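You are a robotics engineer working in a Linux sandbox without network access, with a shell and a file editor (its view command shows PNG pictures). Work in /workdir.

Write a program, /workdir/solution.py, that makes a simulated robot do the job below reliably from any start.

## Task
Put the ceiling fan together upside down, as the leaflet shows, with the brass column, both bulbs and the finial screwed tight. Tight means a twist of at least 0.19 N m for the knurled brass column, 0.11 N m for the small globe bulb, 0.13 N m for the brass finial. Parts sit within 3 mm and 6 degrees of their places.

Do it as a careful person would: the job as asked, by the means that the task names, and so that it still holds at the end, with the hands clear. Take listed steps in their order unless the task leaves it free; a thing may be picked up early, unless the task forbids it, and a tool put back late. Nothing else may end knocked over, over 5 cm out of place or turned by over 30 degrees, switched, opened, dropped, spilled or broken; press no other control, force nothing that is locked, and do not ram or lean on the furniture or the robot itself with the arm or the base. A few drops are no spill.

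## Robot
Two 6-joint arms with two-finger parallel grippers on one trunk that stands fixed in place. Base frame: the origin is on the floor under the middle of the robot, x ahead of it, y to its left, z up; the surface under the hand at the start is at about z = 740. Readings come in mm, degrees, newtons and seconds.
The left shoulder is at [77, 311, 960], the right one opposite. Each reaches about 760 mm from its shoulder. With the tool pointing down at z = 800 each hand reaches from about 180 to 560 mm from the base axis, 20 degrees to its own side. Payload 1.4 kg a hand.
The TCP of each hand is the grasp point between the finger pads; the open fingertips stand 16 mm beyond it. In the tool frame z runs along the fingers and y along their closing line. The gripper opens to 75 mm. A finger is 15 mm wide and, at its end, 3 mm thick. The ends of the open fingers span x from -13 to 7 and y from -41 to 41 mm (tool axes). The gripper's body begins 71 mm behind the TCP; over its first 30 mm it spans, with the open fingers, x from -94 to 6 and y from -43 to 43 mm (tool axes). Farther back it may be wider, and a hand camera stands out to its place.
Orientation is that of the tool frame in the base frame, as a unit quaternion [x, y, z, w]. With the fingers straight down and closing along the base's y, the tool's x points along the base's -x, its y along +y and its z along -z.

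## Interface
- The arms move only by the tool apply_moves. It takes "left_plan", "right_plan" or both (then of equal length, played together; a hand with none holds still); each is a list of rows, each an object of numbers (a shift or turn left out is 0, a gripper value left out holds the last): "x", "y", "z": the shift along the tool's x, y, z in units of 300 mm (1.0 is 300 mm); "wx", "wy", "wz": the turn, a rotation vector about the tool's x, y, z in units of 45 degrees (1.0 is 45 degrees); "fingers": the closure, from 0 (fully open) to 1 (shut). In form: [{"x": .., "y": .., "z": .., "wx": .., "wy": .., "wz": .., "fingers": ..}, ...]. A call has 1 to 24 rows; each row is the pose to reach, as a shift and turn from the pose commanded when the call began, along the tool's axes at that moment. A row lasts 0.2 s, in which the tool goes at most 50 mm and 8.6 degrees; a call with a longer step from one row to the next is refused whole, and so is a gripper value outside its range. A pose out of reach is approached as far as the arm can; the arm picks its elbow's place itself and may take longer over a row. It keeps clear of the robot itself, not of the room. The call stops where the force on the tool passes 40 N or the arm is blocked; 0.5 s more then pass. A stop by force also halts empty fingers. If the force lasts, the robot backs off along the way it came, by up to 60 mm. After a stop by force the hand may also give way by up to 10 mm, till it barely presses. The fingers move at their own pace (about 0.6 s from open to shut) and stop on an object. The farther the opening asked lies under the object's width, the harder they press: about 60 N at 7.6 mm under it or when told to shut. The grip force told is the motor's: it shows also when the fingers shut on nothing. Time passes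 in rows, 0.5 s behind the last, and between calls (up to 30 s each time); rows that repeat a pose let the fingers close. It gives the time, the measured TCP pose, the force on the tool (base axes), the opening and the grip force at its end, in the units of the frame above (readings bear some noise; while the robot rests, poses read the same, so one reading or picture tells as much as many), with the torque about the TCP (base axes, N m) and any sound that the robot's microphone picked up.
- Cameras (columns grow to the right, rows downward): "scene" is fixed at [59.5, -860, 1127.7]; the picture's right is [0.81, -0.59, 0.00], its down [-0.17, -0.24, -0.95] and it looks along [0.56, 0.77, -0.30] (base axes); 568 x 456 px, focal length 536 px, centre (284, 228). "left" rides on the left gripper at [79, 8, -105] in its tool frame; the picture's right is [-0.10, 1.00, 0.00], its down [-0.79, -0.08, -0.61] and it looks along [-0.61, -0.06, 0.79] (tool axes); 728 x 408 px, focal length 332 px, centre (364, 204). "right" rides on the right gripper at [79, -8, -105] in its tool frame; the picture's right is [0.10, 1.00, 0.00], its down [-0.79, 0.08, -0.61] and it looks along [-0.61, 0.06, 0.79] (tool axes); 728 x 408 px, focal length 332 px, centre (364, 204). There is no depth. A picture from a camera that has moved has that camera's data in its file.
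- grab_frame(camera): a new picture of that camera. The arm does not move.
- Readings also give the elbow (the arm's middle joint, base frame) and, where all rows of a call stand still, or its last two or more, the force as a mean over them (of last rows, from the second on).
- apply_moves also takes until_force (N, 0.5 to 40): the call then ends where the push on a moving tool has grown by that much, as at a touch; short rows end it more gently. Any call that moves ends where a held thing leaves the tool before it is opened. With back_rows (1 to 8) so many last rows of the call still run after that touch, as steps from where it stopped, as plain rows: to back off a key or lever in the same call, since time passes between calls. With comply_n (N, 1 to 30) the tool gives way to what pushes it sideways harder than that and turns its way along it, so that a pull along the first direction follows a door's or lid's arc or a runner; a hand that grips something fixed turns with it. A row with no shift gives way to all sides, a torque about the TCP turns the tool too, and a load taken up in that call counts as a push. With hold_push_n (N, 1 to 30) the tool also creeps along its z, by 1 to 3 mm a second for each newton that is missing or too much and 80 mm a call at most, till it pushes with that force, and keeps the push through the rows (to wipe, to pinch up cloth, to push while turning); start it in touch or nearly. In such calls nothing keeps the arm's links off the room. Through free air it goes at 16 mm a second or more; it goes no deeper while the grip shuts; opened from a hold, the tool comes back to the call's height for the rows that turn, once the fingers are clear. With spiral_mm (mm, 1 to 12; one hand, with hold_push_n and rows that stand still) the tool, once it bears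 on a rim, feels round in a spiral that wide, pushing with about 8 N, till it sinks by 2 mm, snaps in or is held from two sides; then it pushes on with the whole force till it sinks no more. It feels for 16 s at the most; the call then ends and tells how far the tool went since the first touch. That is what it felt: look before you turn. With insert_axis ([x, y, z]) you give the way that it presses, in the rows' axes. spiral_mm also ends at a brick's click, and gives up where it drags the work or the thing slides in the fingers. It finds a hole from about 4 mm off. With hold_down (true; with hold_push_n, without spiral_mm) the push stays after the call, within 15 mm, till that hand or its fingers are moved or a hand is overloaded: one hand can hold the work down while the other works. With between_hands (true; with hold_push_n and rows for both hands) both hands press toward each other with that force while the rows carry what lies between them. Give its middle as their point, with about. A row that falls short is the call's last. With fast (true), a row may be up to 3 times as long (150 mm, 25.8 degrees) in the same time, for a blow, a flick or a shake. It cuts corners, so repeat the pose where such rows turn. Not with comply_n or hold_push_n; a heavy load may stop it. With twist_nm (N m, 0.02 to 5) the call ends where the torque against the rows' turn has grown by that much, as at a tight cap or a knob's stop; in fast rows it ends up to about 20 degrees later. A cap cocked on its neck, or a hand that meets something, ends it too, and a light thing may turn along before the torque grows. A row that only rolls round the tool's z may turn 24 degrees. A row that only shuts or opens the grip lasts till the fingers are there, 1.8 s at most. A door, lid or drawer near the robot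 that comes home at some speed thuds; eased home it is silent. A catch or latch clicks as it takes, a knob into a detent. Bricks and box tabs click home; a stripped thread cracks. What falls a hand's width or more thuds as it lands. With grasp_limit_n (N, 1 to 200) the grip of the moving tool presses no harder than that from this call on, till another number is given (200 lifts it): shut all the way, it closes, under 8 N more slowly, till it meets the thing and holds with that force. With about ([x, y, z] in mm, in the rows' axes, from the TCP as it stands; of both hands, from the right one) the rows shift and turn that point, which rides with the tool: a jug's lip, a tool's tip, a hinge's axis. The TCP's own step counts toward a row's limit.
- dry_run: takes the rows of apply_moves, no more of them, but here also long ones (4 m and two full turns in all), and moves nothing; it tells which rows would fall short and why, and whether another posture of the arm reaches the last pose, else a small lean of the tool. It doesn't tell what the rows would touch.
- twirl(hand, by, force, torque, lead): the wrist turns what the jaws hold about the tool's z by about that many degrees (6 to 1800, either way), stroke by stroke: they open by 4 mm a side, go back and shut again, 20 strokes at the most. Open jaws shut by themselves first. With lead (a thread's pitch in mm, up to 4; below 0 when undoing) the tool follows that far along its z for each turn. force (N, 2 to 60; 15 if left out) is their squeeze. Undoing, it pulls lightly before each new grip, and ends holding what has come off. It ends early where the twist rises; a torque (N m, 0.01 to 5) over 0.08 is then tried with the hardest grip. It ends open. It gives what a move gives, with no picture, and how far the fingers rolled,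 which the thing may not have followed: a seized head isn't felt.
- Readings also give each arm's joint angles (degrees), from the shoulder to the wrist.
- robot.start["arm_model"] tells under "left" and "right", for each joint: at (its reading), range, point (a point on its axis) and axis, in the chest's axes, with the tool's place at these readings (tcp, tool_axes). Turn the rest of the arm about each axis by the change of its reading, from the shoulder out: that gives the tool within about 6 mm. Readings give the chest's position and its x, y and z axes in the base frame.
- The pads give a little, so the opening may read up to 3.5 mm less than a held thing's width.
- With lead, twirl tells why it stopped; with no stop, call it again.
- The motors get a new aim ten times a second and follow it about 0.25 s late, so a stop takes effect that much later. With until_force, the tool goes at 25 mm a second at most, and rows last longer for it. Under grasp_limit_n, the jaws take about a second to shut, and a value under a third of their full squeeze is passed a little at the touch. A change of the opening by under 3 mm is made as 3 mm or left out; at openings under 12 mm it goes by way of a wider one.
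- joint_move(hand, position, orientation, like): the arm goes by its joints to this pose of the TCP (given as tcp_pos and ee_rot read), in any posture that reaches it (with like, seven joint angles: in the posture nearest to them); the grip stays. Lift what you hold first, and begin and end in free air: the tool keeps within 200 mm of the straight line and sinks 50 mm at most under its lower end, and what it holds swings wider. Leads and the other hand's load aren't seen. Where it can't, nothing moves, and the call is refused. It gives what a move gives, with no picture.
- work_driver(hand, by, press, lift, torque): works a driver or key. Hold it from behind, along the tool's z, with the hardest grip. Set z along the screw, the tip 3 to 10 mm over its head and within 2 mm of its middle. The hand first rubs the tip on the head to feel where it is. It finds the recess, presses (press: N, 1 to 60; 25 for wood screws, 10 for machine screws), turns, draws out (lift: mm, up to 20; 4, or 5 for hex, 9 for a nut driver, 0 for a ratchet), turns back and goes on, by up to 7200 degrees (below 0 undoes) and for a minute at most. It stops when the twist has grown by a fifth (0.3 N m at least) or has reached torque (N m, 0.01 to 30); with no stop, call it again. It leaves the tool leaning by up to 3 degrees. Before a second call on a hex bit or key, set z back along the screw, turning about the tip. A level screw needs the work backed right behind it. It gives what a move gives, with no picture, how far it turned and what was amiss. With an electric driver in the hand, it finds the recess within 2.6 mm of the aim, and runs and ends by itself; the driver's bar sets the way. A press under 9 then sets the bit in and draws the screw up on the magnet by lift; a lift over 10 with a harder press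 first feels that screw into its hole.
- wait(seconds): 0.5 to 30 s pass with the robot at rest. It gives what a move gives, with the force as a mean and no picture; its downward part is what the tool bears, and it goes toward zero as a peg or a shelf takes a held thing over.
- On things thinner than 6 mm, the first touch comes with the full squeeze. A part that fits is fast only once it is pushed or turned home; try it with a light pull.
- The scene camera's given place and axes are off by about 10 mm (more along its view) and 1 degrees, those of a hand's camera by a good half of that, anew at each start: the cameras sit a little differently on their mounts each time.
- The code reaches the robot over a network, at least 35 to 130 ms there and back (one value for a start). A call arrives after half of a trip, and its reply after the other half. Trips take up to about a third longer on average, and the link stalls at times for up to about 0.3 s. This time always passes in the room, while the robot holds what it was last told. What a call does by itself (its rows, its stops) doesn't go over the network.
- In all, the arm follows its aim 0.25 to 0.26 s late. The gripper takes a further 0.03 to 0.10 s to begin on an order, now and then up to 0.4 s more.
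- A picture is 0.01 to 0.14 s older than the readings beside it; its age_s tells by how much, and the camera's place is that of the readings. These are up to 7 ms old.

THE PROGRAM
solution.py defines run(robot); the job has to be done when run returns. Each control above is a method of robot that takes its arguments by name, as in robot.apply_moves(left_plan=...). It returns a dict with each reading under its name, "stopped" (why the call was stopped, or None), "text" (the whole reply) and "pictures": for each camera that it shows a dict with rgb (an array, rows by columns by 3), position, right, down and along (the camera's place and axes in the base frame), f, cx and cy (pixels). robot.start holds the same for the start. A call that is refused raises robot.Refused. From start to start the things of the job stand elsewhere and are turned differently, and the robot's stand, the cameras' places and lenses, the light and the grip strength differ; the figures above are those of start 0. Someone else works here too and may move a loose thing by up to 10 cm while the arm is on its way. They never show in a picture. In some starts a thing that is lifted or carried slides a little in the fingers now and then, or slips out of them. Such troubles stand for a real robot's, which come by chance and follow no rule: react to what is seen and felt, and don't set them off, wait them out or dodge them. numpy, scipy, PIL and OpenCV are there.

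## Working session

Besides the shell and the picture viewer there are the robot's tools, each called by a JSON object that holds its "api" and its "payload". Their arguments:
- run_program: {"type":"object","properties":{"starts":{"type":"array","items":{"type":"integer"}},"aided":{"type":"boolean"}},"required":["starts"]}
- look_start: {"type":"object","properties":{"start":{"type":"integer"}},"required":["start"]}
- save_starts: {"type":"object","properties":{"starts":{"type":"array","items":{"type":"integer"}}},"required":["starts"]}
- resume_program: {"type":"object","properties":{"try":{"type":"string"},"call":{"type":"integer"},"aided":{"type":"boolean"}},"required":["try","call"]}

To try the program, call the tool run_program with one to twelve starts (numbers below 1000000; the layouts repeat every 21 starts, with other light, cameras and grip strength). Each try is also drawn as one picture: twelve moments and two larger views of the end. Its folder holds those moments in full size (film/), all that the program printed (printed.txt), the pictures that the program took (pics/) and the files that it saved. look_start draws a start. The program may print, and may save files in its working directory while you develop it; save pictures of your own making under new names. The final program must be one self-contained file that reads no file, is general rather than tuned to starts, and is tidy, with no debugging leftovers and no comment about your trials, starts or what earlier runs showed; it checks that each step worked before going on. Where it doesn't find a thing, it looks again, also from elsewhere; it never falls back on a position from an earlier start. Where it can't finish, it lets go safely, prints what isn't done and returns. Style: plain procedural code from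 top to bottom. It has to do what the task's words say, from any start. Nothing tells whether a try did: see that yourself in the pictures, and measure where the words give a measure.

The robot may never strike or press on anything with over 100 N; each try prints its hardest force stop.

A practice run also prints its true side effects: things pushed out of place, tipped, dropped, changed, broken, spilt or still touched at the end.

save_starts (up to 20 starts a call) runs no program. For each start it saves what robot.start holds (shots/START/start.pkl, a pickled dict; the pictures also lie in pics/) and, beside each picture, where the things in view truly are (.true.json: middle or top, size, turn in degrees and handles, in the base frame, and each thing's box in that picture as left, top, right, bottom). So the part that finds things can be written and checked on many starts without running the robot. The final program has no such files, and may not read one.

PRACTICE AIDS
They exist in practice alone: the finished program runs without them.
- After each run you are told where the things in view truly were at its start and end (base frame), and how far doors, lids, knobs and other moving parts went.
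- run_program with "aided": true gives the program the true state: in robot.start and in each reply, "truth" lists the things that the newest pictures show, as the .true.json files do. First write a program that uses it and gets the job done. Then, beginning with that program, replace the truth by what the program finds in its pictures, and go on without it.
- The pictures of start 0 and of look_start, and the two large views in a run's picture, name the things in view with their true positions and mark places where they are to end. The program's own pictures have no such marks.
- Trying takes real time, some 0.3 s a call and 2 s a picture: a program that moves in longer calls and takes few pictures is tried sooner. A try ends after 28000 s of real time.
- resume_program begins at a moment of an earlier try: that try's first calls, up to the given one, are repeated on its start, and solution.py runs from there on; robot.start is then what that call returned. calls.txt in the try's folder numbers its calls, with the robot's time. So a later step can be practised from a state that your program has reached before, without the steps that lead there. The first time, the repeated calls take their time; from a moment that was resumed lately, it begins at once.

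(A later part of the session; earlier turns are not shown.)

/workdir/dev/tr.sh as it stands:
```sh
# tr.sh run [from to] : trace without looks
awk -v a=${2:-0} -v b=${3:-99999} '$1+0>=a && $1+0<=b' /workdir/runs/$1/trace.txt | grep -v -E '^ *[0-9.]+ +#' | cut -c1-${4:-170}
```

View /workdir/v/m.png

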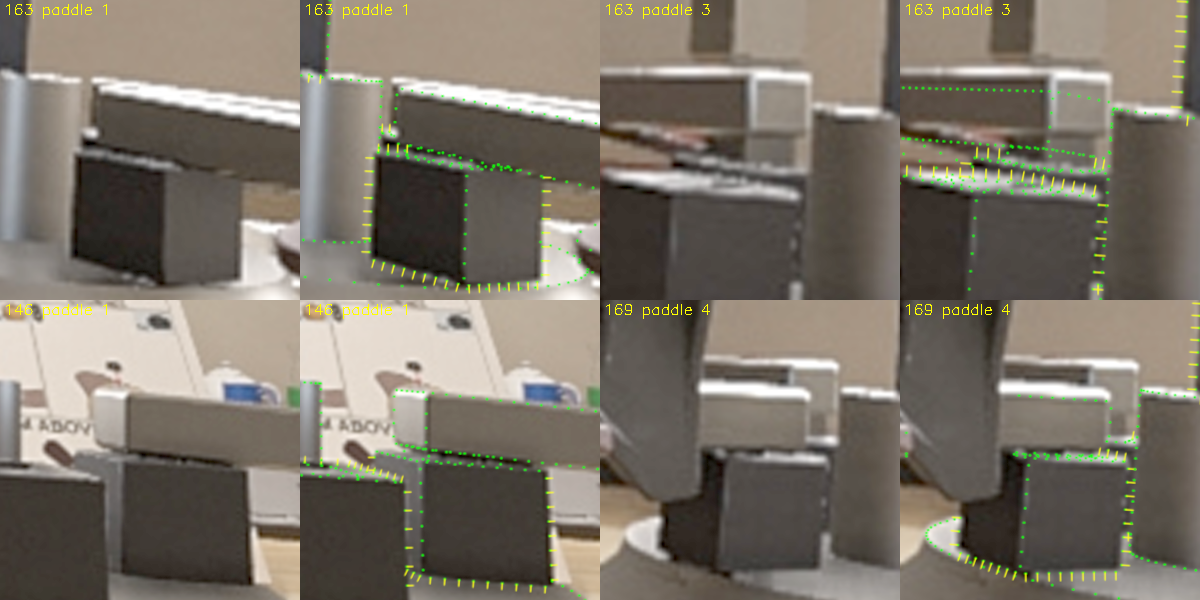

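```bash
cd /workdir; for s in 47 43 55 49 51; do echo == $s; bash dev/tr.sh 016_start$s 0 2000 135 | grep -E "enter|line_up|sink|rub|start_thread|let_go|swing .* -15|FAILED|SOUND" | head -14; done
```

```text
== 47
  55.8  > enter left column
  70.8   = line_up [1 -0.8 22.6 -0.7 -1 0] F[-1.9 0.3 -1.3] M[-0.02 -0.02 -0.01] o23.2 g54
  73.0   = sink [0.5 0.5 9.6 0.2 -0.1 0] F[-1 0.5 1.1] M[0.01 -0.01 0] o23.2 g54
  74.8   = sink [0.5 0.3 9.6 0.3 -0.1 0] F[-1.5 0.4 0.3] M[-0.03 -0.02 -0.02] o23.2 g54
  77.2  = sink [-0.5 -0.3 10.6 0.3 0.1 0] F[1.3 0.4 -0.9] M[-0.02 0.02 -0.04] o23.2 g54
  79.0  = start_thread [-0.2 0.5 9.9 0.3 0.2 0] F[-0.2 0.2 -1.2] M[-0.03 0 0.01] o23.2 g54
  82.6  = let_go [-0.1 0.6 10.2 0.4 0.7 0] F[0.4 0.2 0.5] M[0.01 0.04 -0.01] o36.1 g0 motor[563 -47 835] y-90 t0 column[563 -47 969] y-
 174.7  FAILED in close_on : the fingers did not get the column
 214.8  FAILED in close_on : the fingers did not get the column
 251.4  FAILED in close_on : the fingers did not get the column
 291.6  FAILED in close_on : the fingers did not get the column
 330.8  FAILED in close_on : the fingers did not get the column
 369.9  FAILED in close_on : the fingers did not get the column
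 408.8  FAILED in close_on : the fingers did not get the column
== 43
  57.6  > enter left column
  81.6   = line_up [1 0.1 20.1 0.3 -0.7 0] F[-0.5 0.8 -1.3] M[0.01 0 0.03] o23.1 g55
  83.8   = sink [-0.8 0.6 9.3 0.8 0.4 0] F[-4.4 3.1 1.7] M[-0.33 -0.18 0.03] o23.1 g55
  85.5   = sink [-1.2 0 9.4 0.7 0.5 0] F[-2.1 1.9 0.8] M[-0.22 -0.15 -0.01] o23.1 g55
  87.9  = sink [0.2 1.1 10.5 0.5 0.2 0] F[2 0.7 -1.6] M[-0.12 -0.13 0.03] o23.1 g55
  89.7  = start_thread [-0.6 0.9 9.3 0.5 0.3 0] F[-2.1 1.5 -2.5] M[-0.14 -0.13 -0.02] o23.1 g55
  93.2  = let_go [-0.3 0.3 9.8 0.3 0.5 0] F[2.3 -1.2 0.3] M[-0.01 0.03 -0.01] o36.0 g0 motor[563 -44 835] y-90 t0 column[563 -44 969] y
 256.5  > enter right shade
 266.3   = line_up [-1 -0.3 42.5 0.2 -0.6 0] F[0.2 0.4 -1.2] M[0.05 0.02 0] o36.4 g55
 268.4   = sink [0.3 0.1 29.3 -0.4 0.6 0] F[1 0.2 -1.3] M[-0.02 -0.03 -0.02] o36.4 g55
 277.0  FAILED in let_go : the shade has not stayed in its seat
 346.6   FAILED in take : the shade is not where it was
 433.9   FAILED in take : the shade is not where it was
 500.7   FAILED in take : the shade is not where it was
== 55
  59.4  > enter left column
  64.4   = line_up [0.7 -0.9 21.8 -0.7 -1.2 0] F[-0.7 1.2 -1] M[0 -0.01 0] o23.0 g56
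  67.0   = sink [0.4 0.6 9.2 0 -0.2 0] F[-2.6 2.1 -1.4] M[-0.09 -0.13 0.01] o23.0 g56
  68.8   = sink [0.6 0.8 9.2 0.1 -0.1 0] F[-2.2 2.1 -0.7] M[-0.06 -0.15 0] o23.0 g56
  71.2  = sink [0.6 0.4 13 -0.2 -0.3 0] F[1.8 -0.8 -0.8] M[0 0.01 -0.02] o23.0 g56
  77.6  = sink [0.3 1.7 10.2 0.2 0.3 0] F[1 -1 -0.2] M[0.04 -0.01 0] o23.0 g56
  79.5  = start_thread [-0.4 1.4 9.8 0.3 0.4 0] F[-1.2 0.9 -1.7] M[0 -0.02 0.04] o23.0 g56
  83.1  = let_go [-0.2 0.7 10.2 0.7 0.7 0] F[0 -0.4 0.3] M[0 -0.03 0] o36.0 g0 motor[565 -50 835] y-90 t0 column[565 -50 969] y-96 t0
 302.2  > enter right finial
 312.6   = line_up [-0.3 0.1 18.9 0.5 -0.9 0] F[-1.1 0.2 -0.7] M[0.02 0 0.03] o23.0 g37
 314.8   = sink [0.8 0.6 8.8 0 0 0] F[-1.2 -0.2 0] M[0.04 -0.01 0] o23.0 g38
 317.1  = sink [0.6 0.4 11.2 0.1 -0.1 0] F[0.5 0.4 -0.4] M[-0.01 0.01 -0.01] o23.0 g38
 319.0  = start_thread [0.4 -0.2 10.4 0.1 0 0] F[0 -0.2 0] M[0.01 0.03 0.03] o23.0 g37
 320.0  SOUND heard: thud
== 49
  60.0  > enter left column
  70.4   = line_up [0.8 -0.7 19.3 -0.5 -0.5 0] F[-0.7 0.9 -1.2] M[-0.01 0.02 0.01] o23.2 g58
  73.0   = sink [-0.6 0 9.1 0.1 0.5 0] F[-4.7 2.6 -0.2] M[-0.37 -0.25 0.01] o23.2 g58
  74.8   = sink [-0.7 0.4 9 0.1 0.6 0] F[-4.4 3.3 -2] M[-0.32 -0.31 0.02] o23.2 g58
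  77.2  = sink [-0.1 0.9 10.7 0.1 0.4 0] F[0 -0.1 -2] M[-0.01 0.05 0.04] o23.2 g58
  79.0  = start_thread [-0.2 0.6 10.1 0.1 0.3 0] F[1.7 0.1 -1.9] M[0 0 0.01] o23.2 g58
  82.5  = let_go [-0.4 0.2 10.2 0.4 0.6 0] F[0.4 -0.7 0.8] M[-0.01 0.02 -0.01] o36.1 g0 motor[565 -50 835] y-90 t0 column[565 -50 969] 
 289.9  FAILED in put_in : no hand can bring the finial to its seat
 346.1  > enter right finial
 354.2   = line_up [-0.3 -0.4 17.7 0.2 -0.5 0] F[0.5 -0.4 -0.1] M[0.03 -0.01 0.02] o22.8 g39
 356.4   = sink [1 -0.7 9.9 -0.1 0.2 0] F[-1 0.1 0] M[0.01 0.03 0.03] o22.8 g39
 358.9  = sink [0.2 -1.1 9.9 -0.1 0.2 0] F[-0.9 0 -2.1] M[0.02 0 -0.03] o22.8 g38
 360.8  = start_thread [0.1 -0.4 9.1 -0.1 0.3 0] F[0.3 0.4 -1.6] M[0.03 0 -0.01] o22.8 g39
 361.8  SOUND heard: thud
== 51
  54.9  > enter left column
  67.8   = line_up [0.5 -0.5 19.9 0.1 -0.3 0] F[-1.5 1.1 -1.4] M[0 -0.02 -0.01] o23.1 g50
  70.0   = sink [-1.3 0.4 9.1 0.7 0.8 0] F[-5.5 2.6 1.4] M[-0.32 -0.29 -0.01] o23.1 g50
  71.7   = sink [-1.8 0 9.2 0.7 0.8 0] F[-1.7 1.5 1.1] M[-0.16 -0.17 -0.03] o23.1 g50
  74.1  = sink [-0.6 0.4 10.2 0.3 0.2 0] F[2.2 -1.6 -1] M[0 0.03 0] o23.1 g50
  76.0  = start_thread [-0.6 0.3 9.6 0.3 0.4 0] F[-0.9 1.1 -2.2] M[0.01 -0.01 0] o23.1 g50
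  79.5  = let_go [-0.5 0.2 9.8 0.4 0.6 0] F[3.2 -2 0.9] M[-0.01 0.05 -0.01] o36.0 g0 motor[565 -50 835] y-90 t0 column[565 -50 969] y-8
 271.8  > enter right finial
 280.2   = line_up [-0.3 -0.1 16.9 0.2 -0.5 0] F[0.3 -0.3 -0.6] M[0.03 -0.01 0.02] o22.8 g39
 282.4   = sink [0.3 0.1 10.4 -0.1 0.2 0] F[-1.2 -0.9 -0.9] M[0 -0.01 0] o22.8 g39
 287.1   = rub [0.5 -0.3 10 -0.2 0.2 0] F[-2.1 -1 0.8] M[0 0.03 -0.03] o22.8 g39
 297.0   = line_up [-0.4 0.1 17.7 0.5 -0.9 0] F[-1.2 -0.2 -0.4] M[0.04 -0.02 0] o22.8 g39
 299.1   = sink [0.3 0.7 10.7 0.2 -0.2 0] F[-1.1 -1.8 0.4] M[0.04 -0.01 0] o22.8 g39
 303.9   = rub [0.4 0.3 10.3 0.2 -0.2 0] F[-1.4 -1 1.4] M[-0.03 -0.01 0.01] o22.8 g39
```

```bash
cd /workdir; for s in 55 49 51; do echo == $s; bash dev/tr.sh 016_start$s 0 2000 150 | sed -n '/put_in finial/,$p' | grep -E "enter|line_up|sink|rub|start_thread|let_go|FAILED|SOUND|roll|look_twice" | head -36; done
```

```text
== 55
 302.2  > enter right finial
 304.4   = look_twice [0.2 -1.3 26.5 0.6 -1.7 0] F[-1.2 -1.5 -1.6] M[-0.02 0.01 -0.04] o23.0 g37
 307.3   = look_twice [-1.6 -0.9 16.3 0.1 -0.3 0] F[-0.8 0 -1.1] M[0.02 -0.01 -0.03] o23.0 g37
 312.6   = line_up [-0.3 0.1 18.9 0.5 -0.9 0] F[-1.1 0.2 -0.7] M[0.02 0 0.03] o23.0 g37
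 314.8   = sink [0.8 0.6 8.8 0 0 0] F[-1.2 -0.2 0] M[0.04 -0.01 0] o23.0 g38
 314.8   = look_twice [0.6 0.4 8.8 0 0.1 0] F[-1.2 -0.2 0] M[0.04 -0.01 0] o23.0 g38
 317.1  = sink [0.6 0.4 11.2 0.1 -0.1 0] F[0.5 0.4 -0.4] M[-0.01 0.01 -0.01] o23.0 g38
 319.0  = start_thread [0.4 -0.2 10.4 0.1 0 0] F[0 -0.2 0] M[0.01 0.03 0.03] o23.0 g37
 320.0  SOUND heard: thud
 322.6  FAILED in let_go : the finial has not stayed in its seat
 509.6  FAILED in put_in : the finial is nowhere to be seen
 699.4  FAILED in put_in : the finial is nowhere to be seen
== 49
 289.9  FAILED in put_in : no hand can bring the finial to its seat
 346.1  > enter right finial
 348.3   = look_twice [0.8 -1.9 26 0.5 -1.8 0] F[-0.2 -0.5 -0.7] M[0.01 0.01 -0.01] o22.8 g39
 351.3   = look_twice [0.1 -0.1 18.7 0.3 -0.7 0] F[0.5 -0.3 -1.3] M[-0.03 -0.04 0] o22.8 g38
 354.2   = line_up [-0.3 -0.4 17.7 0.2 -0.5 0] F[0.5 -0.4 -0.1] M[0.03 -0.01 0.02] o22.8 g39
 356.4   = sink [1 -0.7 9.9 -0.1 0.2 0] F[-1 0.1 0] M[0.01 0.03 0.03] o22.8 g39
 356.4   = look_twice [0.4 -0.7 9 -0.1 0.3 0] F[-1 0.1 0] M[0.01 0.03 0.03] o22.8 g39
 358.9  = sink [0.2 -1.1 9.9 -0.1 0.2 0] F[-0.9 0 -2.1] M[0.02 0 -0.03] o22.8 g38
 360.8  = start_thread [0.1 -0.4 9.1 -0.1 0.3 0] F[0.3 0.4 -1.6] M[0.03 0 -0.01] o22.8 g39
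 361.8  SOUND heard: thud
 364.4  FAILED in let_go : the finial has not stayed in its seat
 550.5  FAILED in put_in : the finial is nowhere to be seen
 737.9  FAILED in put_in : the finial is nowhere to be seen
 818.0  FAILED in put_in : the finial is out of reach
 822.4  FAILED in put_in : the finial is out of reach
 825.0  FAILED in put_in : the finial is out of reach
 825.0  FAILED in put_in : the finial is out of reach
 825.0  FAILED in put_in : the finial is out of reach
== 51
 271.8  > enter right finial
 274.2   = look_twice [2.2 0.3 26.1 0.5 -1.9 0] F[0.9 0.2 0.3] M[-0.02 0.01 -0.03] o22.8 g38
 277.3   = look_twice [0 -1 16.7 0 -0.5 0] F[0.3 0.3 -0.6] M[-0.01 0.02 0] o22.8 g39
 280.2   = line_up [-0.3 -0.1 16.9 0.2 -0.5 0] F[0.3 -0.3 -0.6] M[0.03 -0.01 0.02] o22.8 g39
 282.4   = sink [0.3 0.1 10.4 -0.1 0.2 0] F[-1.2 -0.9 -0.9] M[0 -0.01 0] o22.8 g39
 287.1   = rub [0.5 -0.3 10 -0.2 0.2 0] F[-2.1 -1 0.8] M[0 0.03 -0.03] o22.8 g39
 287.1   = look_twice [0.6 0.1 10.3 -0.2 0.1 0] F[-2.1 -1 0.8] M[0 0.03 -0.03] o22.8 g39
 291.1   = look_twice [1 -0.3 27.9 0.5 -1.8 0] F[0.2 -0.4 -1] M[0.01 0.01 0] o22.8 g38
 294.1   = look_twice [-1.1 -1.8 15.2 0.1 -0.4 0] F[0.6 0.3 -1.1] M[-0.01 0.03 0.02] o22.8 g39
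 297.0   = line_up [-0.4 0.1 17.7 0.5 -0.9 0] F[-1.2 -0.2 -0.4] M[0.04 -0.02 0] o22.8 g39
 299.1   = sink [0.3 0.7 10.7 0.2 -0.2 0] F[-1.1 -1.8 0.4] M[0.04 -0.01 0] o22.8 g39
 303.9   = rub [0.4 0.3 10.3 0.2 -0.2 0] F[-1.4 -1 1.4] M[-0.03 -0.01 0.01] o22.8 g39
 303.9   = look_twice [0.6 0.2 10.5 0.2 -0.3 0] F[-1.4 -1 1.4] M[-0.03 -0.01 0.01] o22.8 g39
 307.9   = look_twice [0.9 0.6 28.8 0.8 -2 0] F[0.5 0.3 -1.4] M[0 0 0.01] o22.8 g39
 311.0   = look_twice [-0.7 0.2 18.3 0.2 -0.7 0] F[0.2 0.3 -0.3] M[-0.01 0.03 0.03] o22.8 g39
 311.0   = line_up [-0.7 0.2 18.3 0.2 -0.7 0] F[0.2 0.3 -0.3] M[-0.01 0.03 0.03] o22.8 g39
 313.6   = sink [0.2 0.9 10.7 -0.1 0 0] F[-1.1 -0.7 -1.5] M[0.01 -0.01 0] o22.8 g39
 318.4   = rub [1.4 1.1 10.3 0 -0.2 0] F[-0.1 -1.2 -1] M[-0.01 -0.02 -0.02] o22.8 g39
 318.4   = look_twice [2.1 0.2 11.1 0 -0.3 0] F[-0.1 -1.2 -1] M[-0.01 -0.02 -0.02] o22.8 g39
 322.4   = look_twice [0.5 -0.1 27.3 0.5 -1.9 0] F[-0.3 0.2 -1.1] M[0 -0.04 0.02] o22.8 g39
 325.4   = look_twice [-0.3 -0.7 18.5 0.4 -0.6 0] F[-1.1 -0.2 -0.7] M[-0.01 0.01 0.01] o22.8 g39
 325.4   = line_up [-0.3 -0.7 18.5 0.4 -0.6 0] F[-1.1 -0.2 -0.7] M[-0.01 0.01 0.01] o22.8 g39
 328.0   = sink [0.6 0 10.8 0.1 0.1 0] F[-1.5 -0.4 0.3] M[-0.02 0 0] o22.8 g39
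 332.8   = rub [0.6 0.1 10.6 0.1 0.1 0] F[-2 -0.9 1.4] M[0.01 0 -0.01] o22.8 g39
 332.8   = look_twice [0.8 -0.2 10.8 0.2 0 0] F[-2 -0.9 1.4] M[0.01 0 -0.01] o22.8 g39
 336.8   = look_twice [3.4 -0.6 29.8 0.7 -2.4 0] F[-0.3 1.1 -1.6] M[-0.01 0.03 -0.03] o22.8 g39
 339.9   = look_twice [-1.2 -1 17.2 0.1 -0.7 0] F[0 0.2 -1] M[0.01 -0.02 0.02] o22.8 g39
 342.8   = line_up [-0.8 -0.3 19 0.3 -1.1 0] F[0.4 -0.3 -1.1] M[0.04 -0.03 0.02] o22.8 g40
 345.0   = sink [0 0.5 10.4 -0.1 -0.3 0] F[-1.8 -0.8 -0.2] M[-0.04 0 0.02] o22.8 g39
 349.8   = rub [-0.4 0 7.3 -0.3 0.2 0] F[-1.5 -1.2 0.8] M[-0.1 -0.01 0.01] o22.8 g38
 349.8   = look_twice [-0.6 0.1 6.2 -0.3 0.2 0] F[-1.5 -1.2 0.8] M[-0.1 -0.01 0.01] o22.8 g38
 352.4  = sink [-0.9 0.2 7.3 -0.3 0 0] F[1.4 0.8 -1] M[0.01 -0.06 0.03] o22.8 g38
 354.2  = start_thread [-0.5 -0.3 6.9 -0.2 -0.1 0] F[1.2 0.4 -0.5] M[-0.03 0.02 0.02] o22.8 g38
 357.8  = let_go [-0.1 0.3 6.6 0.1 -0.3 0] F[0.8 0.1 0.7] M[-0.04 0.03 0.02] o35.7 g0 motor[565 -50 835] y-90 t0 finial[565 -50 1020] y172 t0
 380.3  = roll [-0.1 0.3 6.3 -0.2 -0.4 0] F[-0.6 0.1 -0.5] M[-0.02 -0.09 0.02] o28.2 g0
 390.8  = roll [-0.2 0.3 2.6 -0.2 -0.4 0] F[0.5 -1.2 -1.3] M[-0.04 -0.04 0] o28.2 g0
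```

```bash
cd /workdir; cat dev/tw.py; awk '$1+0>=380' runs/016_start51/trace.txt | grep -E "twist|swing|roll|close_on|END|FAIL" | cut -c1-150 | head -70
```

```text
import sys,re
for r in sys.argv[1:]:
    out=[];M=None
    for l in open('/workdir/runs/%s/trace.txt'%r):
        if '= swing' in l: M=re.search(r'M\[\S+ \S+ (\S+)\]',l).group(1);yaw=float(re.search(r'yaw (\S+)',l).group(1))
        if '= close_on' in l and (' g1' in l or out) : y0=None;out.append('\n %s %s: '%(l.split()[0],re.search(r' g\d+',l).group(0)))
        if ' twist ' in l:
            if y0 is None: y0=yaw
            m=re.search(r'motor\[.*?\] y(\S+)',l)
            out.append('%.0f:%s '%(y0-yaw,M.replace('0.','.')))
        if 'SOUND' in l: out.append(l.strip())
    print(r,re.sub(r'\n [\d.]+ +g\d+: (?=\n|$)','',''.join(out)))
 380.3  = roll [-0.1 0.3 6.3 -0.2 -0.4 0] F[-0.6 0.1 -0.5] M[-0.02 -0.09 0.02] o28.2 g0
 390.8  = roll [-0.2 0.3 2.6 -0.2 -0.4 0] F[0.5 -1.2 -1.3] M[-0.04 -0.04 0] o28.2 g0
 393.7  = close_on F[1 -0.6 -0.1] M[0 0.02 -0.02] o23.8 g17 [4.7 0 12.4 -75.6 -98.5 44.9] motor[565 -50 835] y-90 t0 finial[565 -50 1019] y47 t0
 395.3  = swing -1 yaw -41.8 [-0.2 0.3 2 -0.3 -0.4 0] F[1.7 -1.4 0.7] M[-0.05 0.06 0.05] o23.8 g18
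 395.3    twist 0.06 went -0.6 motor[565 -50 835] y-90 t0 finial[565 -50 1019] y47 t0
 397.1  = swing -1 yaw -42.7 [-0.2 0.3 2 -0.3 -0.4 0] F[2.7 -2.5 0] M[-0.06 0.1 0.04] o23.8 g18
 397.1    twist 0.12 went -0.8 motor[565 -50 835] y-90 t0 finial[565 -50 1019] y46 t0
 398.9  = swing -1 yaw -43.3 [-0.2 0.3 2 -0.4 -0.4 0] F[2.2 -1.5 0] M[-0.03 0.14 -0.02] o23.8 g18
 398.9    twist 0.18 went -0.7 motor[565 -50 835] y-90 t0 finial[565 -50 1019] y45 t0
 400.7  = swing -1 yaw -44.3 [-0.2 0.3 2 -0.4 -0.5 0] F[2.9 -2.4 -0.7] M[-0.07 0.21 0.05] o23.8 g18
 400.7    twist 0.24 went -0.9 motor[565 -50 835] y-90 t0 finial[564 -50 1019] y44 t0
 402.6  = swing -1 yaw -45.7 [-0.2 0.3 2 -0.5 -0.5 0] F[1.1 1.1 0.4] M[-0.08 0.13 0.01] o23.8 g18
 402.6    twist 0.3 went -1.4 motor[565 -50 835] y-90 t0 finial[565 -50 1019] y43 t0
 404.4  = swing -1 yaw -47.2 [-0.2 0.2 2.1 -0.5 -0.5 0] F[1.8 -0.7 -0.7] M[-0.08 0.13 0.03] o23.8 g18
 404.4    twist 0.3 went -1.5 motor[565 -50 835] y-90 t0 finial[565 -50 1019] y41 t0
 406.2  = swing -1 yaw -48.4 [-0.2 0.2 2.1 -0.5 -0.5 0] F[1 0 -0.5] M[-0.02 0.18 0.05] o23.8 g18
 406.2    twist 0.3 went -1.3 motor[565 -50 835] y-90 t0 finial[565 -50 1019] y40 t0
 408.0  = swing -1 yaw -49.8 [-0.3 0.2 2.1 -0.5 -0.5 0] F[-0.1 0.5 0.3] M[-0.1 0.07 0.05] o23.8 g18
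 408.0    twist 0.3 went -1.4 motor[565 -50 835] y-90 t0 finial[565 -50 1019] y39 t0
 409.8  = swing -1 yaw -51.1 [-0.3 0.3 2.1 -0.5 -0.6 0] F[1.3 0.6 -0.2] M[-0.06 0.13 0.02] o23.8 g18
 409.8    twist 0.3 went -1.3 motor[565 -50 835] y-90 t0 finial[565 -50 1019] y38 t0
 411.6  = swing -1 yaw -52.5 [-0.3 0.3 2.1 -0.6 -0.6 0] F[1.7 0.7 0.5] M[-0.03 0.16 0.03] o23.8 g18
 411.6    twist 0.3 went -1.4 motor[565 -50 835] y-90 t0 finial[565 -50 1019] y36 t0
 413.5  = swing -1 yaw -53.9 [-0.3 0.3 2.1 -0.6 -0.6 0] F[-0.5 0.4 0] M[-0.03 0.14 -0.01] o23.8 g18
 413.5    twist 0.3 went -1.4 motor[565 -50 835] y-90 t0 finial[565 -50 1019] y35 t0
 415.3  = swing -1 yaw -55.3 [-0.3 0.3 2.1 -0.6 -0.6 0] F[1 0.9 -0.2] M[-0.09 0.15 0.02] o23.8 g17
 415.3    twist 0.3 went -1.4 motor[565 -50 835] y-90 t0 finial[565 -50 1019] y34 t0
 417.8  = close_on F[1.5 -0.5 0.3] M[-0.07 0.13 -0.02] o23.5 g48 [4.4 -0.1 12.4 -87.7 -88.7 53.1] motor[565 -50 835] y-90 t0 finial[565 -50 1019] y34 
 419.5  = swing -1 yaw -56.1 [-0.3 0.3 2.1 -0.6 -0.6 0] F[-0.8 0.6 0.1] M[0 0.11 0.04] o23.5 g48
 419.5    twist 0.24 went -1.0 motor[565 -50 835] y-90 t0 finial[565 -50 1019] y33 t0
 421.3  = swing -1 yaw -57.2 [-0.2 0.3 2.1 -0.6 -0.6 0] F[-0.4 -0.1 0.1] M[-0.07 0.26 0.06] o23.5 g48
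 421.3    twist 0.32 went -1.1 motor[565 -50 835] y-90 t0 finial[564 -50 1019] y32 t0
 423.1  = swing -1 yaw -58.7 [-0.2 0.2 2.1 -0.7 -0.6 0] F[1.6 -0.6 0.6] M[-0.02 0.27 0.03] o23.5 g48
 423.1    twist 0.4 went -1.5 motor[565 -50 835] y-90 t0 finial[564 -50 1019] y30 t0
 425.0  = swing -1 yaw -60.2 [-0.2 0.2 2.1 -0.7 -0.6 0] F[0.7 0 0] M[-0.03 0.17 0] o23.5 g48
 425.0    twist 0.4 went -1.5 motor[565 -50 835] y-90 t0 finial[564 -50 1019] y29 t0
 426.8  = swing -1 yaw -61.8 [-0.2 0.2 2.1 -0.7 -0.5 0] F[0.6 0.2 0.6] M[-0.02 0.1 0.05] o23.5 g48
 426.8    twist 0.4 went -1.6 motor[565 -50 835] y-90 t0 finial[565 -50 1019] y27 t0
 428.7  = swing -1 yaw -63.2 [-0.2 0.2 2.1 -0.7 -0.5 0] F[0.9 0.3 -0.1] M[-0.1 0.15 0.04] o23.5 g48
 428.7    twist 0.4 went -1.3 motor[565 -50 835] y-90 t0 finial[564 -50 1019] y26 t0
 430.4  = swing -1 yaw -64.3 [-0.2 0.2 2.1 -0.7 -0.5 0] F[0.8 0.4 -0.5] M[-0.13 0.36 0.06] o23.5 g48
 430.4    twist 0.4 went -1.1 motor[565 -50 835] y-90 t0 finial[564 -50 1019] y25 t0
 432.1  = swing -1 yaw -66.0 [-0.2 0.3 2.1 -0.7 -0.5 0] F[0.4 -0.1 -0.1] M[-0.04 0.28 0.03] o23.5 g48
 432.1    twist 0.5 went -1.7 motor[565 -50 835] y-90 t0 finial[564 -50 1019] y24 t0
 433.8  = swing -1 yaw -67.7 [-0.2 0.3 2.1 -0.8 -0.5 0] F[1.7 0.2 -0.1] M[-0.06 0.21 0] o23.5 g48
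 433.8    twist 0.5 went -1.8 motor[565 -50 835] y-90 t0 finial[564 -50 1019] y22 t0
 435.5  = swing -1 yaw -69.2 [-0.2 0.3 2.1 -0.8 -0.5 0] F[2.8 -0.5 0.2] M[-0.06 0.29 0.02] o23.5 g48
 435.5    twist 0.5 went -1.5 motor[565 -50 835] y-90 t0 finial[564 -50 1019] y21 t0
 437.2  = swing -1 yaw -70.6 [-0.2 0.3 2.1 -0.8 -0.4 0] F[1.8 0.1 -1] M[-0.01 0.38 0.04] o23.5 g48
 437.2    twist 0.5 went -1.4 motor[565 -50 835] y-90 t0 finial[564 -50 1019] y19 t0
 438.9  = swing -1 yaw -71.6 [-0.2 0.3 2.1 -0.7 -0.4 0] F[2.1 -0.4 0.6] M[0 0.34 0.05] o23.5 g48
 438.9    twist 0.5 went -1.1 motor[565 -50 835] y-90 t0 finial[564 -50 1019] y18 t0
 440.6  = swing -1 yaw -73.3 [-0.2 0.3 2.1 -0.7 -0.4 0] F[1.4 -0.1 1.1] M[-0.09 0.22 0.05] o23.5 g48
 440.6    twist 0.6 went -1.7 motor[565 -50 835] y-90 t0 finial[564 -50 1019] y17 t0
 442.3  = swing -1 yaw -74.6 [-0.2 0.3 2.1 -0.7 -0.4 0] F[2.5 -0.5 0.4] M[0 0.29 0.09] o23.5 g48
 442.3    twist 0.6 went -1.3 motor[564 -50 835] y-90 t0 finial[564 -50 1019] y16 t0
 444.0  = swing -1 yaw -75.8 [-0.2 0.3 2.1 -0.7 -0.4 0] F[1.6 0.6 0.7] M[-0.06 0.25 0.06] o23.5 g48
 444.0    twist 0.6 went -1.2 motor[564 -50 835] y-90 t0 finial[564 -50 1019] y15 t0
 445.7  = swing -1 yaw -77.0 [-0.2 0.3 2.1 -0.7 -0.4 0] F[1.8 -0.6 -0.1] M[-0.09 0.26 0.1] o23.5 g48
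 445.7    twist 0.6 went -1.2 motor[564 -50 835] y-90 t0 finial[564 -50 1019] y14 t0
 463.5  = roll [-0.2 0.3 2.1 -0.7 -0.4 0] F[1.9 -1.1 -0.1] M[0 -0.03 -0.03] o28.2 g0
 473.9  = roll [-0.2 0.3 1.3 -0.7 -0.4 0] F[-0.1 0.1 0.2] M[-0.02 -0.04 -0.03] o28.2 g0
 479.6 END ['column'] cpu 35 real 3320
```

```bash
cd /workdir; awk '$1+0>=100' runs/016_start50/trace.txt | grep -E "twist|swing|roll|close_on|END|FAIL|let_go|start_thr|sink|rub" | sed -E 's/motor\[[^]]*\] //; s/ t0//g' | cut -c1-140 | sed -n '6,100p'
```

```text
 196.6   = rub [2.5 1 10.7 0.3 -0.7 0] F[0.1 -0.6 2.2] M[-0.03 -0.02 -0.02] o30.5 g26
 209.7   = sink [0.1 0.1 10.4 0.4 -0.3 0] F[-1.1 -0.8 0.6] M[-0.01 0.04 0.03] o30.5 g26
 214.5   = rub [2.3 1.5 10.3 1 -1 0] F[-0.1 0.9 1] M[-0.01 0.02 0.02] o30.5 g26
 228.2   = sink [-0.4 -0.1 4.7 0 0.2 0] F[-1 0.1 0.7] M[-0.03 -0.02 -0.01] o30.5 g26
 230.7  = sink [0 -0.8 5.4 -0.2 0.1 0] F[0.5 -0.2 -0.9] M[-0.01 0 -0.02] o30.5 g26
 232.5  = start_thread [-0.5 0 4.5 -0.3 0 0] F[0.1 -0.6 -1.1] M[0.06 -0.04 0] o30.5 g26
 236.0  = let_go [-0.5 0 3.5 0.1 0 0] F[0.3 -0.2 -0.3] M[0.02 0.02 -0.01] o43.4 g0 y-88 bulb[482 -225 761] y151 t74 bulb[517 33 928] y-128
 262.5  = roll [-0.3 0.2 3.6 0.3 0 0] F[0.9 1.6 0.6] M[-0.02 -0.06 0.02] o35.5 g0
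 275.3  = roll [-0.3 0.2 0.8 0.2 0 0] F[0.2 0.2 0.5] M[-0.02 -0.05 0.02] o35.5 g0
 288.1  = roll [-0.3 0.2 0 0.2 0 0] F[0.3 -0.1 -0.4] M[-0.03 -0.05 0.02] o35.5 g0
 300.8  = roll [-0.3 0.2 -2.5 0.2 0 0] F[0.8 0.1 0.3] M[-0.02 -0.02 0] o35.5 g0
 304.1  = close_on F[0.8 -0.3 -0.1] M[0.02 -0.05 0.03] o30.7 g15 [28.6 -0.1 22.5 -77.9 -101.4 42.8] y-88 bulb[482 -226 761] y151 t74 bulb[51
 305.7  = swing -1 yaw -32.3 [-0.3 0.2 -2.4 0.2 0 0] F[0.7 -1.5 -0.3] M[0.02 0.02 0.11] o30.7 g16
 305.7    twist 0.06 went -0.7 y-88 bulb[482 -226 761] y151 t74 bulb[518 33 922] y70
 307.6  = swing -1 yaw -33.2 [-0.3 0.2 -2.5 0.2 0 0] F[1.6 0.1 -0.5] M[0 0.03 0.09] o30.7 g16
 307.6    twist 0.12 went -0.7 y-88 bulb[482 -226 761] y151 t74 bulb[518 33 922] y69
 309.3  = swing -1 yaw -33.8 [-0.2 0.2 -2.5 0.2 0.1 0] F[0.7 0 0.5] M[-0.01 0.03 0.09] o30.7 g16
 309.3    twist 0.18 went -0.7 y-88 bulb[482 -226 761] y151 t74 bulb[518 33 922] y68
 311.0  = swing -1 yaw -34.8 [-0.2 0.2 -2.5 0.2 0.1 0] F[1.7 0.4 0.2] M[0.02 0.02 0.09] o30.7 g16
 311.0    twist 0.24 went -0.9 y-88 bulb[482 -226 761] y151 t74 bulb[518 33 922] y67 t1
 312.7  = swing -1 yaw -36.0 [-0.2 0.2 -2.5 0.2 0.1 0] F[0.5 -0.3 0.1] M[0.04 0 0.09] o30.7 g16
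 312.7    twist 0.3 went -1.1 y-88 bulb[482 -226 761] y151 t74 bulb[518 32 923] y66 t1
 315.2  = close_on F[0.3 -0.2 -0.2] M[-0.02 0.01 0.03] o30.5 g52 [29.5 -0.9 22.1 -81.9 -98.3 43.8] y-88 bulb[482 -226 761] y151 t74 bulb[518
 316.8  = swing -1 yaw -36.6 [-0.2 0.2 -2.5 0.3 0.1 0] F[0.3 0.2 0.5] M[-0.05 0.07 0.15] o30.5 g52
 316.8    twist 0.24 went -0.7 y-88 bulb[482 -226 761] y151 t74 bulb[518 32 923] y65 t1
 318.5  = swing -1 yaw -37.6 [-0.2 0.2 -2.5 0.2 0.1 0] F[1.2 1.2 0.1] M[0.03 0.14 0.11] o30.5 g52
 318.5    twist 0.32 went -1.0 y-88 bulb[482 -226 761] y151 t74 bulb[518 32 923] y64 t2
 320.3  = swing -1 yaw -38.8 [-0.2 0.2 -2.5 0.2 0.1 0] F[0.9 -0.1 0.1] M[-0.08 0.11 0.18] o30.5 g52
 320.3    twist 0.4 went -1.1 y-88 bulb[482 -226 761] y151 t74 bulb[518 32 924] y63 t2
 322.0  = swing -1 yaw -39.9 [-0.2 0.2 -2.5 0.3 0.1 0] F[0.8 0.7 -0.2] M[0 0.15 0.2] o30.5 g52
 322.0    twist 0.5 went -1.2 y-88 bulb[482 -226 761] y151 t74 bulb[518 32 924] y61 t2
 323.8  = swing -1 yaw -41.3 [-0.2 0.2 -2.5 0.2 0.1 0] F[0.7 0.2 0] M[-0.02 0.12 0.24] o30.5 g53
 323.8    twist 0.5 went -1.4 y-88 bulb[482 -226 761] y151 t74 bulb[518 32 924] y60 t2
 325.5  = swing -1 yaw -42.5 [-0.2 0.2 -2.5 0.2 0.1 0] F[0.5 -0.1 -1.7] M[-0.04 0.07 0.19] o30.5 g53
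 325.5    twist 0.5 went -1.2 y-88 bulb[482 -226 761] y151 t74 bulb[518 32 924] y59 t2
 327.3  = swing -1 yaw -43.8 [-0.2 0.2 -2.6 0.2 0.2 0] F[0.6 0 -0.9] M[-0.08 0.08 0.23] o30.5 g53
 327.3    twist 0.5 went -1.3 y-88 bulb[482 -226 761] y151 t74 bulb[517 32 924] y57 t3
 329.1  = swing -1 yaw -44.9 [-0.2 0.2 -2.6 0.2 0.2 0] F[1.3 1.1 -1.3] M[-0.03 0.12 0.27] o30.5 g52
 329.1    twist 0.5 went -1.1 y-88 bulb[482 -226 761] y151 t74 bulb[517 32 925] y56 t3
 330.8  = swing -1 yaw -46.5 [-0.2 0.2 -2.6 0.1 0.2 0] F[3.5 -0.5 -1.4] M[-0.02 0.16 0.22] o30.5 g52
 330.8    twist 0.6 went -1.6 y-88 bulb[482 -226 761] y151 t74 bulb[516 32 925] y55 t3
 332.6  = swing -1 yaw -47.5 [-0.2 0.2 -2.7 0.1 0.2 0] F[2.1 -1 -2.4] M[-0.07 0.26 0.24] o30.5 g52
 332.6    twist 0.6 went -1.0 y-88 bulb[482 -226 761] y151 t74 bulb[516 31 925] y54 t3
 355.1   = close_on F[-0.9 -0.2 -0.2] M[0 0 0] o30.7 g22 [34.2 0 18 -0.2 -110.4 0.2] y-88 bulb[482 -226 761] y151 t74 bulb[518 33 922] y54
 380.2   = sink [2.8 1.1 13.3 0.3 -0.9 0] F[-0.7 -0.4 1.2] M[0 0.05 0.03] o30.7 g21
 385.0   = rub [5 1.8 13.1 0.5 -1.4 0] F[-0.1 0.1 1.5] M[-0.05 0.02 0] o30.7 g21
 400.6   = sink [-0.5 -0.8 3.7 -0.2 0.7 0] F[-1.2 0.8 0] M[0.03 0.04 0.01] o30.7 g21
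 403.1  = sink [-0.4 0.2 5.1 0 0.8 0] F[0 1.4 -1.3] M[0.01 -0.04 -0.03] o30.7 g21
 405.0  = start_thread [-0.6 0.2 3.8 -0.1 0.9 0] F[-0.2 -0.1 -0.6] M[0.02 -0.05 -0.01] o30.7 g21
 408.6  = let_go [0.1 0.4 4 0.2 0.1 0] F[0.4 0.2 0.2] M[0.03 0.01 0] o43.7 g0 y-88 bulb[520 -62 928] y-144 bulb[517 32 922] y54
 434.3  = roll [0.3 0.4 4 0 -0.1 0] F[0.7 0.6 0.2] M[0.01 0.01 0.02] o35.8 g0
 447.1  = roll [0.3 0.4 2 0 -0.1 0] F[0.8 -1.1 0.7] M[-0.01 0.01 -0.01] o35.8 g0
 459.9  = roll [0.3 0.4 0 0 -0.1 0] F[0.6 0.2 -0.1] M[0.01 0.02 -0.01] o35.8 g0
 463.4  = close_on F[0.9 0.5 -0.1] M[0.01 0 -0.01] o30.2 g16 [29.3 -0.1 22 0 -122.2 -0.3] y-88 bulb[517 -61 923] y-104 bulb[521 33 922] y50
 464.9  = swing -1 yaw 30.4 [0.3 0.4 0 0 -0.1 0] F[-0.1 -0.1 0.7] M[-0.02 -0.03 -0.01] o30.2 g16
 464.9    twist 0.06 went -0.9 y-88 bulb[517 -61 923] y-105 bulb[521 33 922] y50
 467.4  = swing -1 yaw 29.3 [0.4 0.4 0 0 -0.1 0] F[0.1 -0.3 0.8] M[-0.04 -0.02 0.02] o30.2 g16
 467.4    twist 0.12 went -1.0 y-88 bulb[517 -61 923] y-106 bulb[521 33 922] y50
 469.9  = swing -1 yaw 28.0 [0.4 0.4 0 0 -0.1 0] F[-0.5 0.2 0.2] M[-0.06 -0.04 0.02] o30.2 g16
 469.9    twist 0.18 went -1.3 y-88 bulb[517 -61 923] y-107 bulb[521 33 922] y50
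 471.8  = swing -1 yaw 26.8 [0.4 0.4 0 0 -0.1 0] F[-0.4 0.2 1] M[-0.06 -0.05 0.03] o30.2 g16
 471.8    twist 0.18 went -1.3 y-88 bulb[517 -61 923] y-109 bulb[521 33 922] y50
 474.2  = swing -1 yaw 25.6 [0.4 0.4 0 0 -0.1 0] F[-0.4 0.9 0.1] M[-0.06 -0.04 0] o30.2 g16
 474.2    twist 0.18 went -1.1 y-88 bulb[517 -61 923] y-110 bulb[521 33 922] y50
 476.0  = swing -1 yaw 24.5 [0.4 0.4 0 0 -0.1 0] F[0.6 1.3 -0.3] M[-0.01 -0.02 0] o30.2 g16
 476.0    twist 0.24 went -1.1 y-88 bulb[517 -61 923] y-111 bulb[521 33 922] y50
 477.8  = swing -1 yaw 23.1 [0.4 0.4 0 0 -0.1 0] F[0.1 1.2 0.1] M[-0.07 -0.11 0.04] o30.2 g15
 477.8    twist 0.3 went -1.4 y-88 bulb[517 -61 923] y-112 bulb[521 33 922] y50
 479.7  = swing -1 yaw 21.7 [0.4 0.4 0 0 -0.1 0] F[0.5 1.4 -0.7] M[-0.07 -0.08 0.02] o30.2 g16
 479.7    twist 0.3 went -1.4 y-88 bulb[517 -61 923] y-114 bulb[521 33 922] y50
 481.8  = swing -1 yaw 20.5 [0.4 0.4 0 0 -0.1 0] F[1.6 2.1 -0.1] M[-0.11 -0.05 0.01] o30.2 g16
 481.8    twist 0.3 went -1.2 y-88 bulb[517 -61 923] y-115 bulb[521 33 922] y50
 484.4  = close_on F[1.4 1.2 -0.3] M[-0.06 -0.02 0.01] o30.2 g53 [29.1 -0.3 22.3 -11.3 -121.7 5.6] y-88 bulb[517 -61 923] y-115 bulb[521 33 
 485.9  = swing -1 yaw 19.6 [0.4 0.4 0 0 -0.1 0] F[2.4 1.8 0.2] M[-0.1 -0.02 0] o30.2 g53
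 485.9    twist 0.24 went -1.1 y-88 bulb[516 -61 923] y-116 bulb[521 33 922] y50
 487.8  = swing -1 yaw 18.5 [0.4 0.4 0 0 -0.1 0] F[1.7 2.6 1] M[-0.16 -0.03 0.06] o30.2 g53
 487.8    twist 0.32 went -1.1 y-88 bulb[516 -61 923] y-117 bulb[521 32 922] y49
 489.6  = swing -1 yaw 17.1 [0.4 0.4 0 0 -0.1 0] F[3.6 3.4 1.1] M[-0.2 -0.03 0.05] o30.2 g53
 489.6    twist 0.4 went -1.3 y-88 bulb[516 -62 923] y-118 bulb[521 32 922] y49
 491.5  = swing -1 yaw 16.0 [0.4 0.4 0 0 -0.1 0] F[4.3 3.6 0.5] M[-0.23 0.02 0.06] o30.2 g53
 491.5    twist 0.4 went -1.1 y-88 bulb[516 -62 923] y-120 bulb[521 32 922] y49
 493.4  = swing -1 yaw 14.6 [0.4 0.4 0 0 -0.1 0] F[3 3.2 0.5] M[-0.25 -0.01 0.02] o30.2 g53
 493.4    twist 0.5 went -1.3 y-89 bulb[516 -62 923] y-121 bulb[521 32 922] y49
 495.3  = swing -1 yaw 13.4 [0.5 0.4 0 0 -0.1 0] F[3.7 4.1 0.1] M[-0.26 0.01 0.06] o30.2 g53
 495.3    twist 0.5 went -1.2 y-89 bulb[516 -62 923] y-122 bulb[522 32 922] y49
 497.2  = swing -1 yaw 11.7 [0.5 0.4 0 0 -0.1 0] F[1.9 1.7 -0.9] M[-0.2 -0.03 0.02] o30.2 g52
 497.2    twist 0.5 went -1.7 y-89 bulb[516 -63 923] y-124 t1 bulb[521 31 923] y50 t1
 499.0  = swing -1 yaw 10.1 [0.4 0.3 -1 0 -0.1 0] F[1.2 2.1 0.4] M[-0.23 0 0] o30.2 g53
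 499.0    twist 0.5 went -1.6 y-89 bulb[517 -63 923] y-126 t1 bulb[520 31 923] y50 t1
 500.9  = swing -1 yaw 8.3 [0.5 0.4 -1 0 -0.1 0] F[1.8 1.9 0.3] M[-0.12 -0.01 0.04] o30.2 g52
 500.9    twist 0.5 went -1.2 y-89 bulb[517 -63 923] y-127 t1 bulb[520 31 923] y50 t1
 502.8  = swing -1 yaw 7.1 [0.5 0.4 -0.8 0 -0.1 0] F[0.7 1.8 0.1] M[-0.2 0.04 0.04] o30.2 g53
 502.8    twist 0.5 went -1.5 y-89 bulb[517 -63 923] y-129 t1 bulb[520 31 923] y50 t1
 504.6  = swing -1 yaw 5.6 [0.6 0.4 -0.7 0.1 -0.1 0] F[2.1 2.3 -0.2] M[-0.16 0.01 0.01] o30.2 g53
 504.6    twist 0.5 went -1.6 y-89 bulb[517 -63 923] y-131 t1 bulb[520 31 923] y51 t1
```

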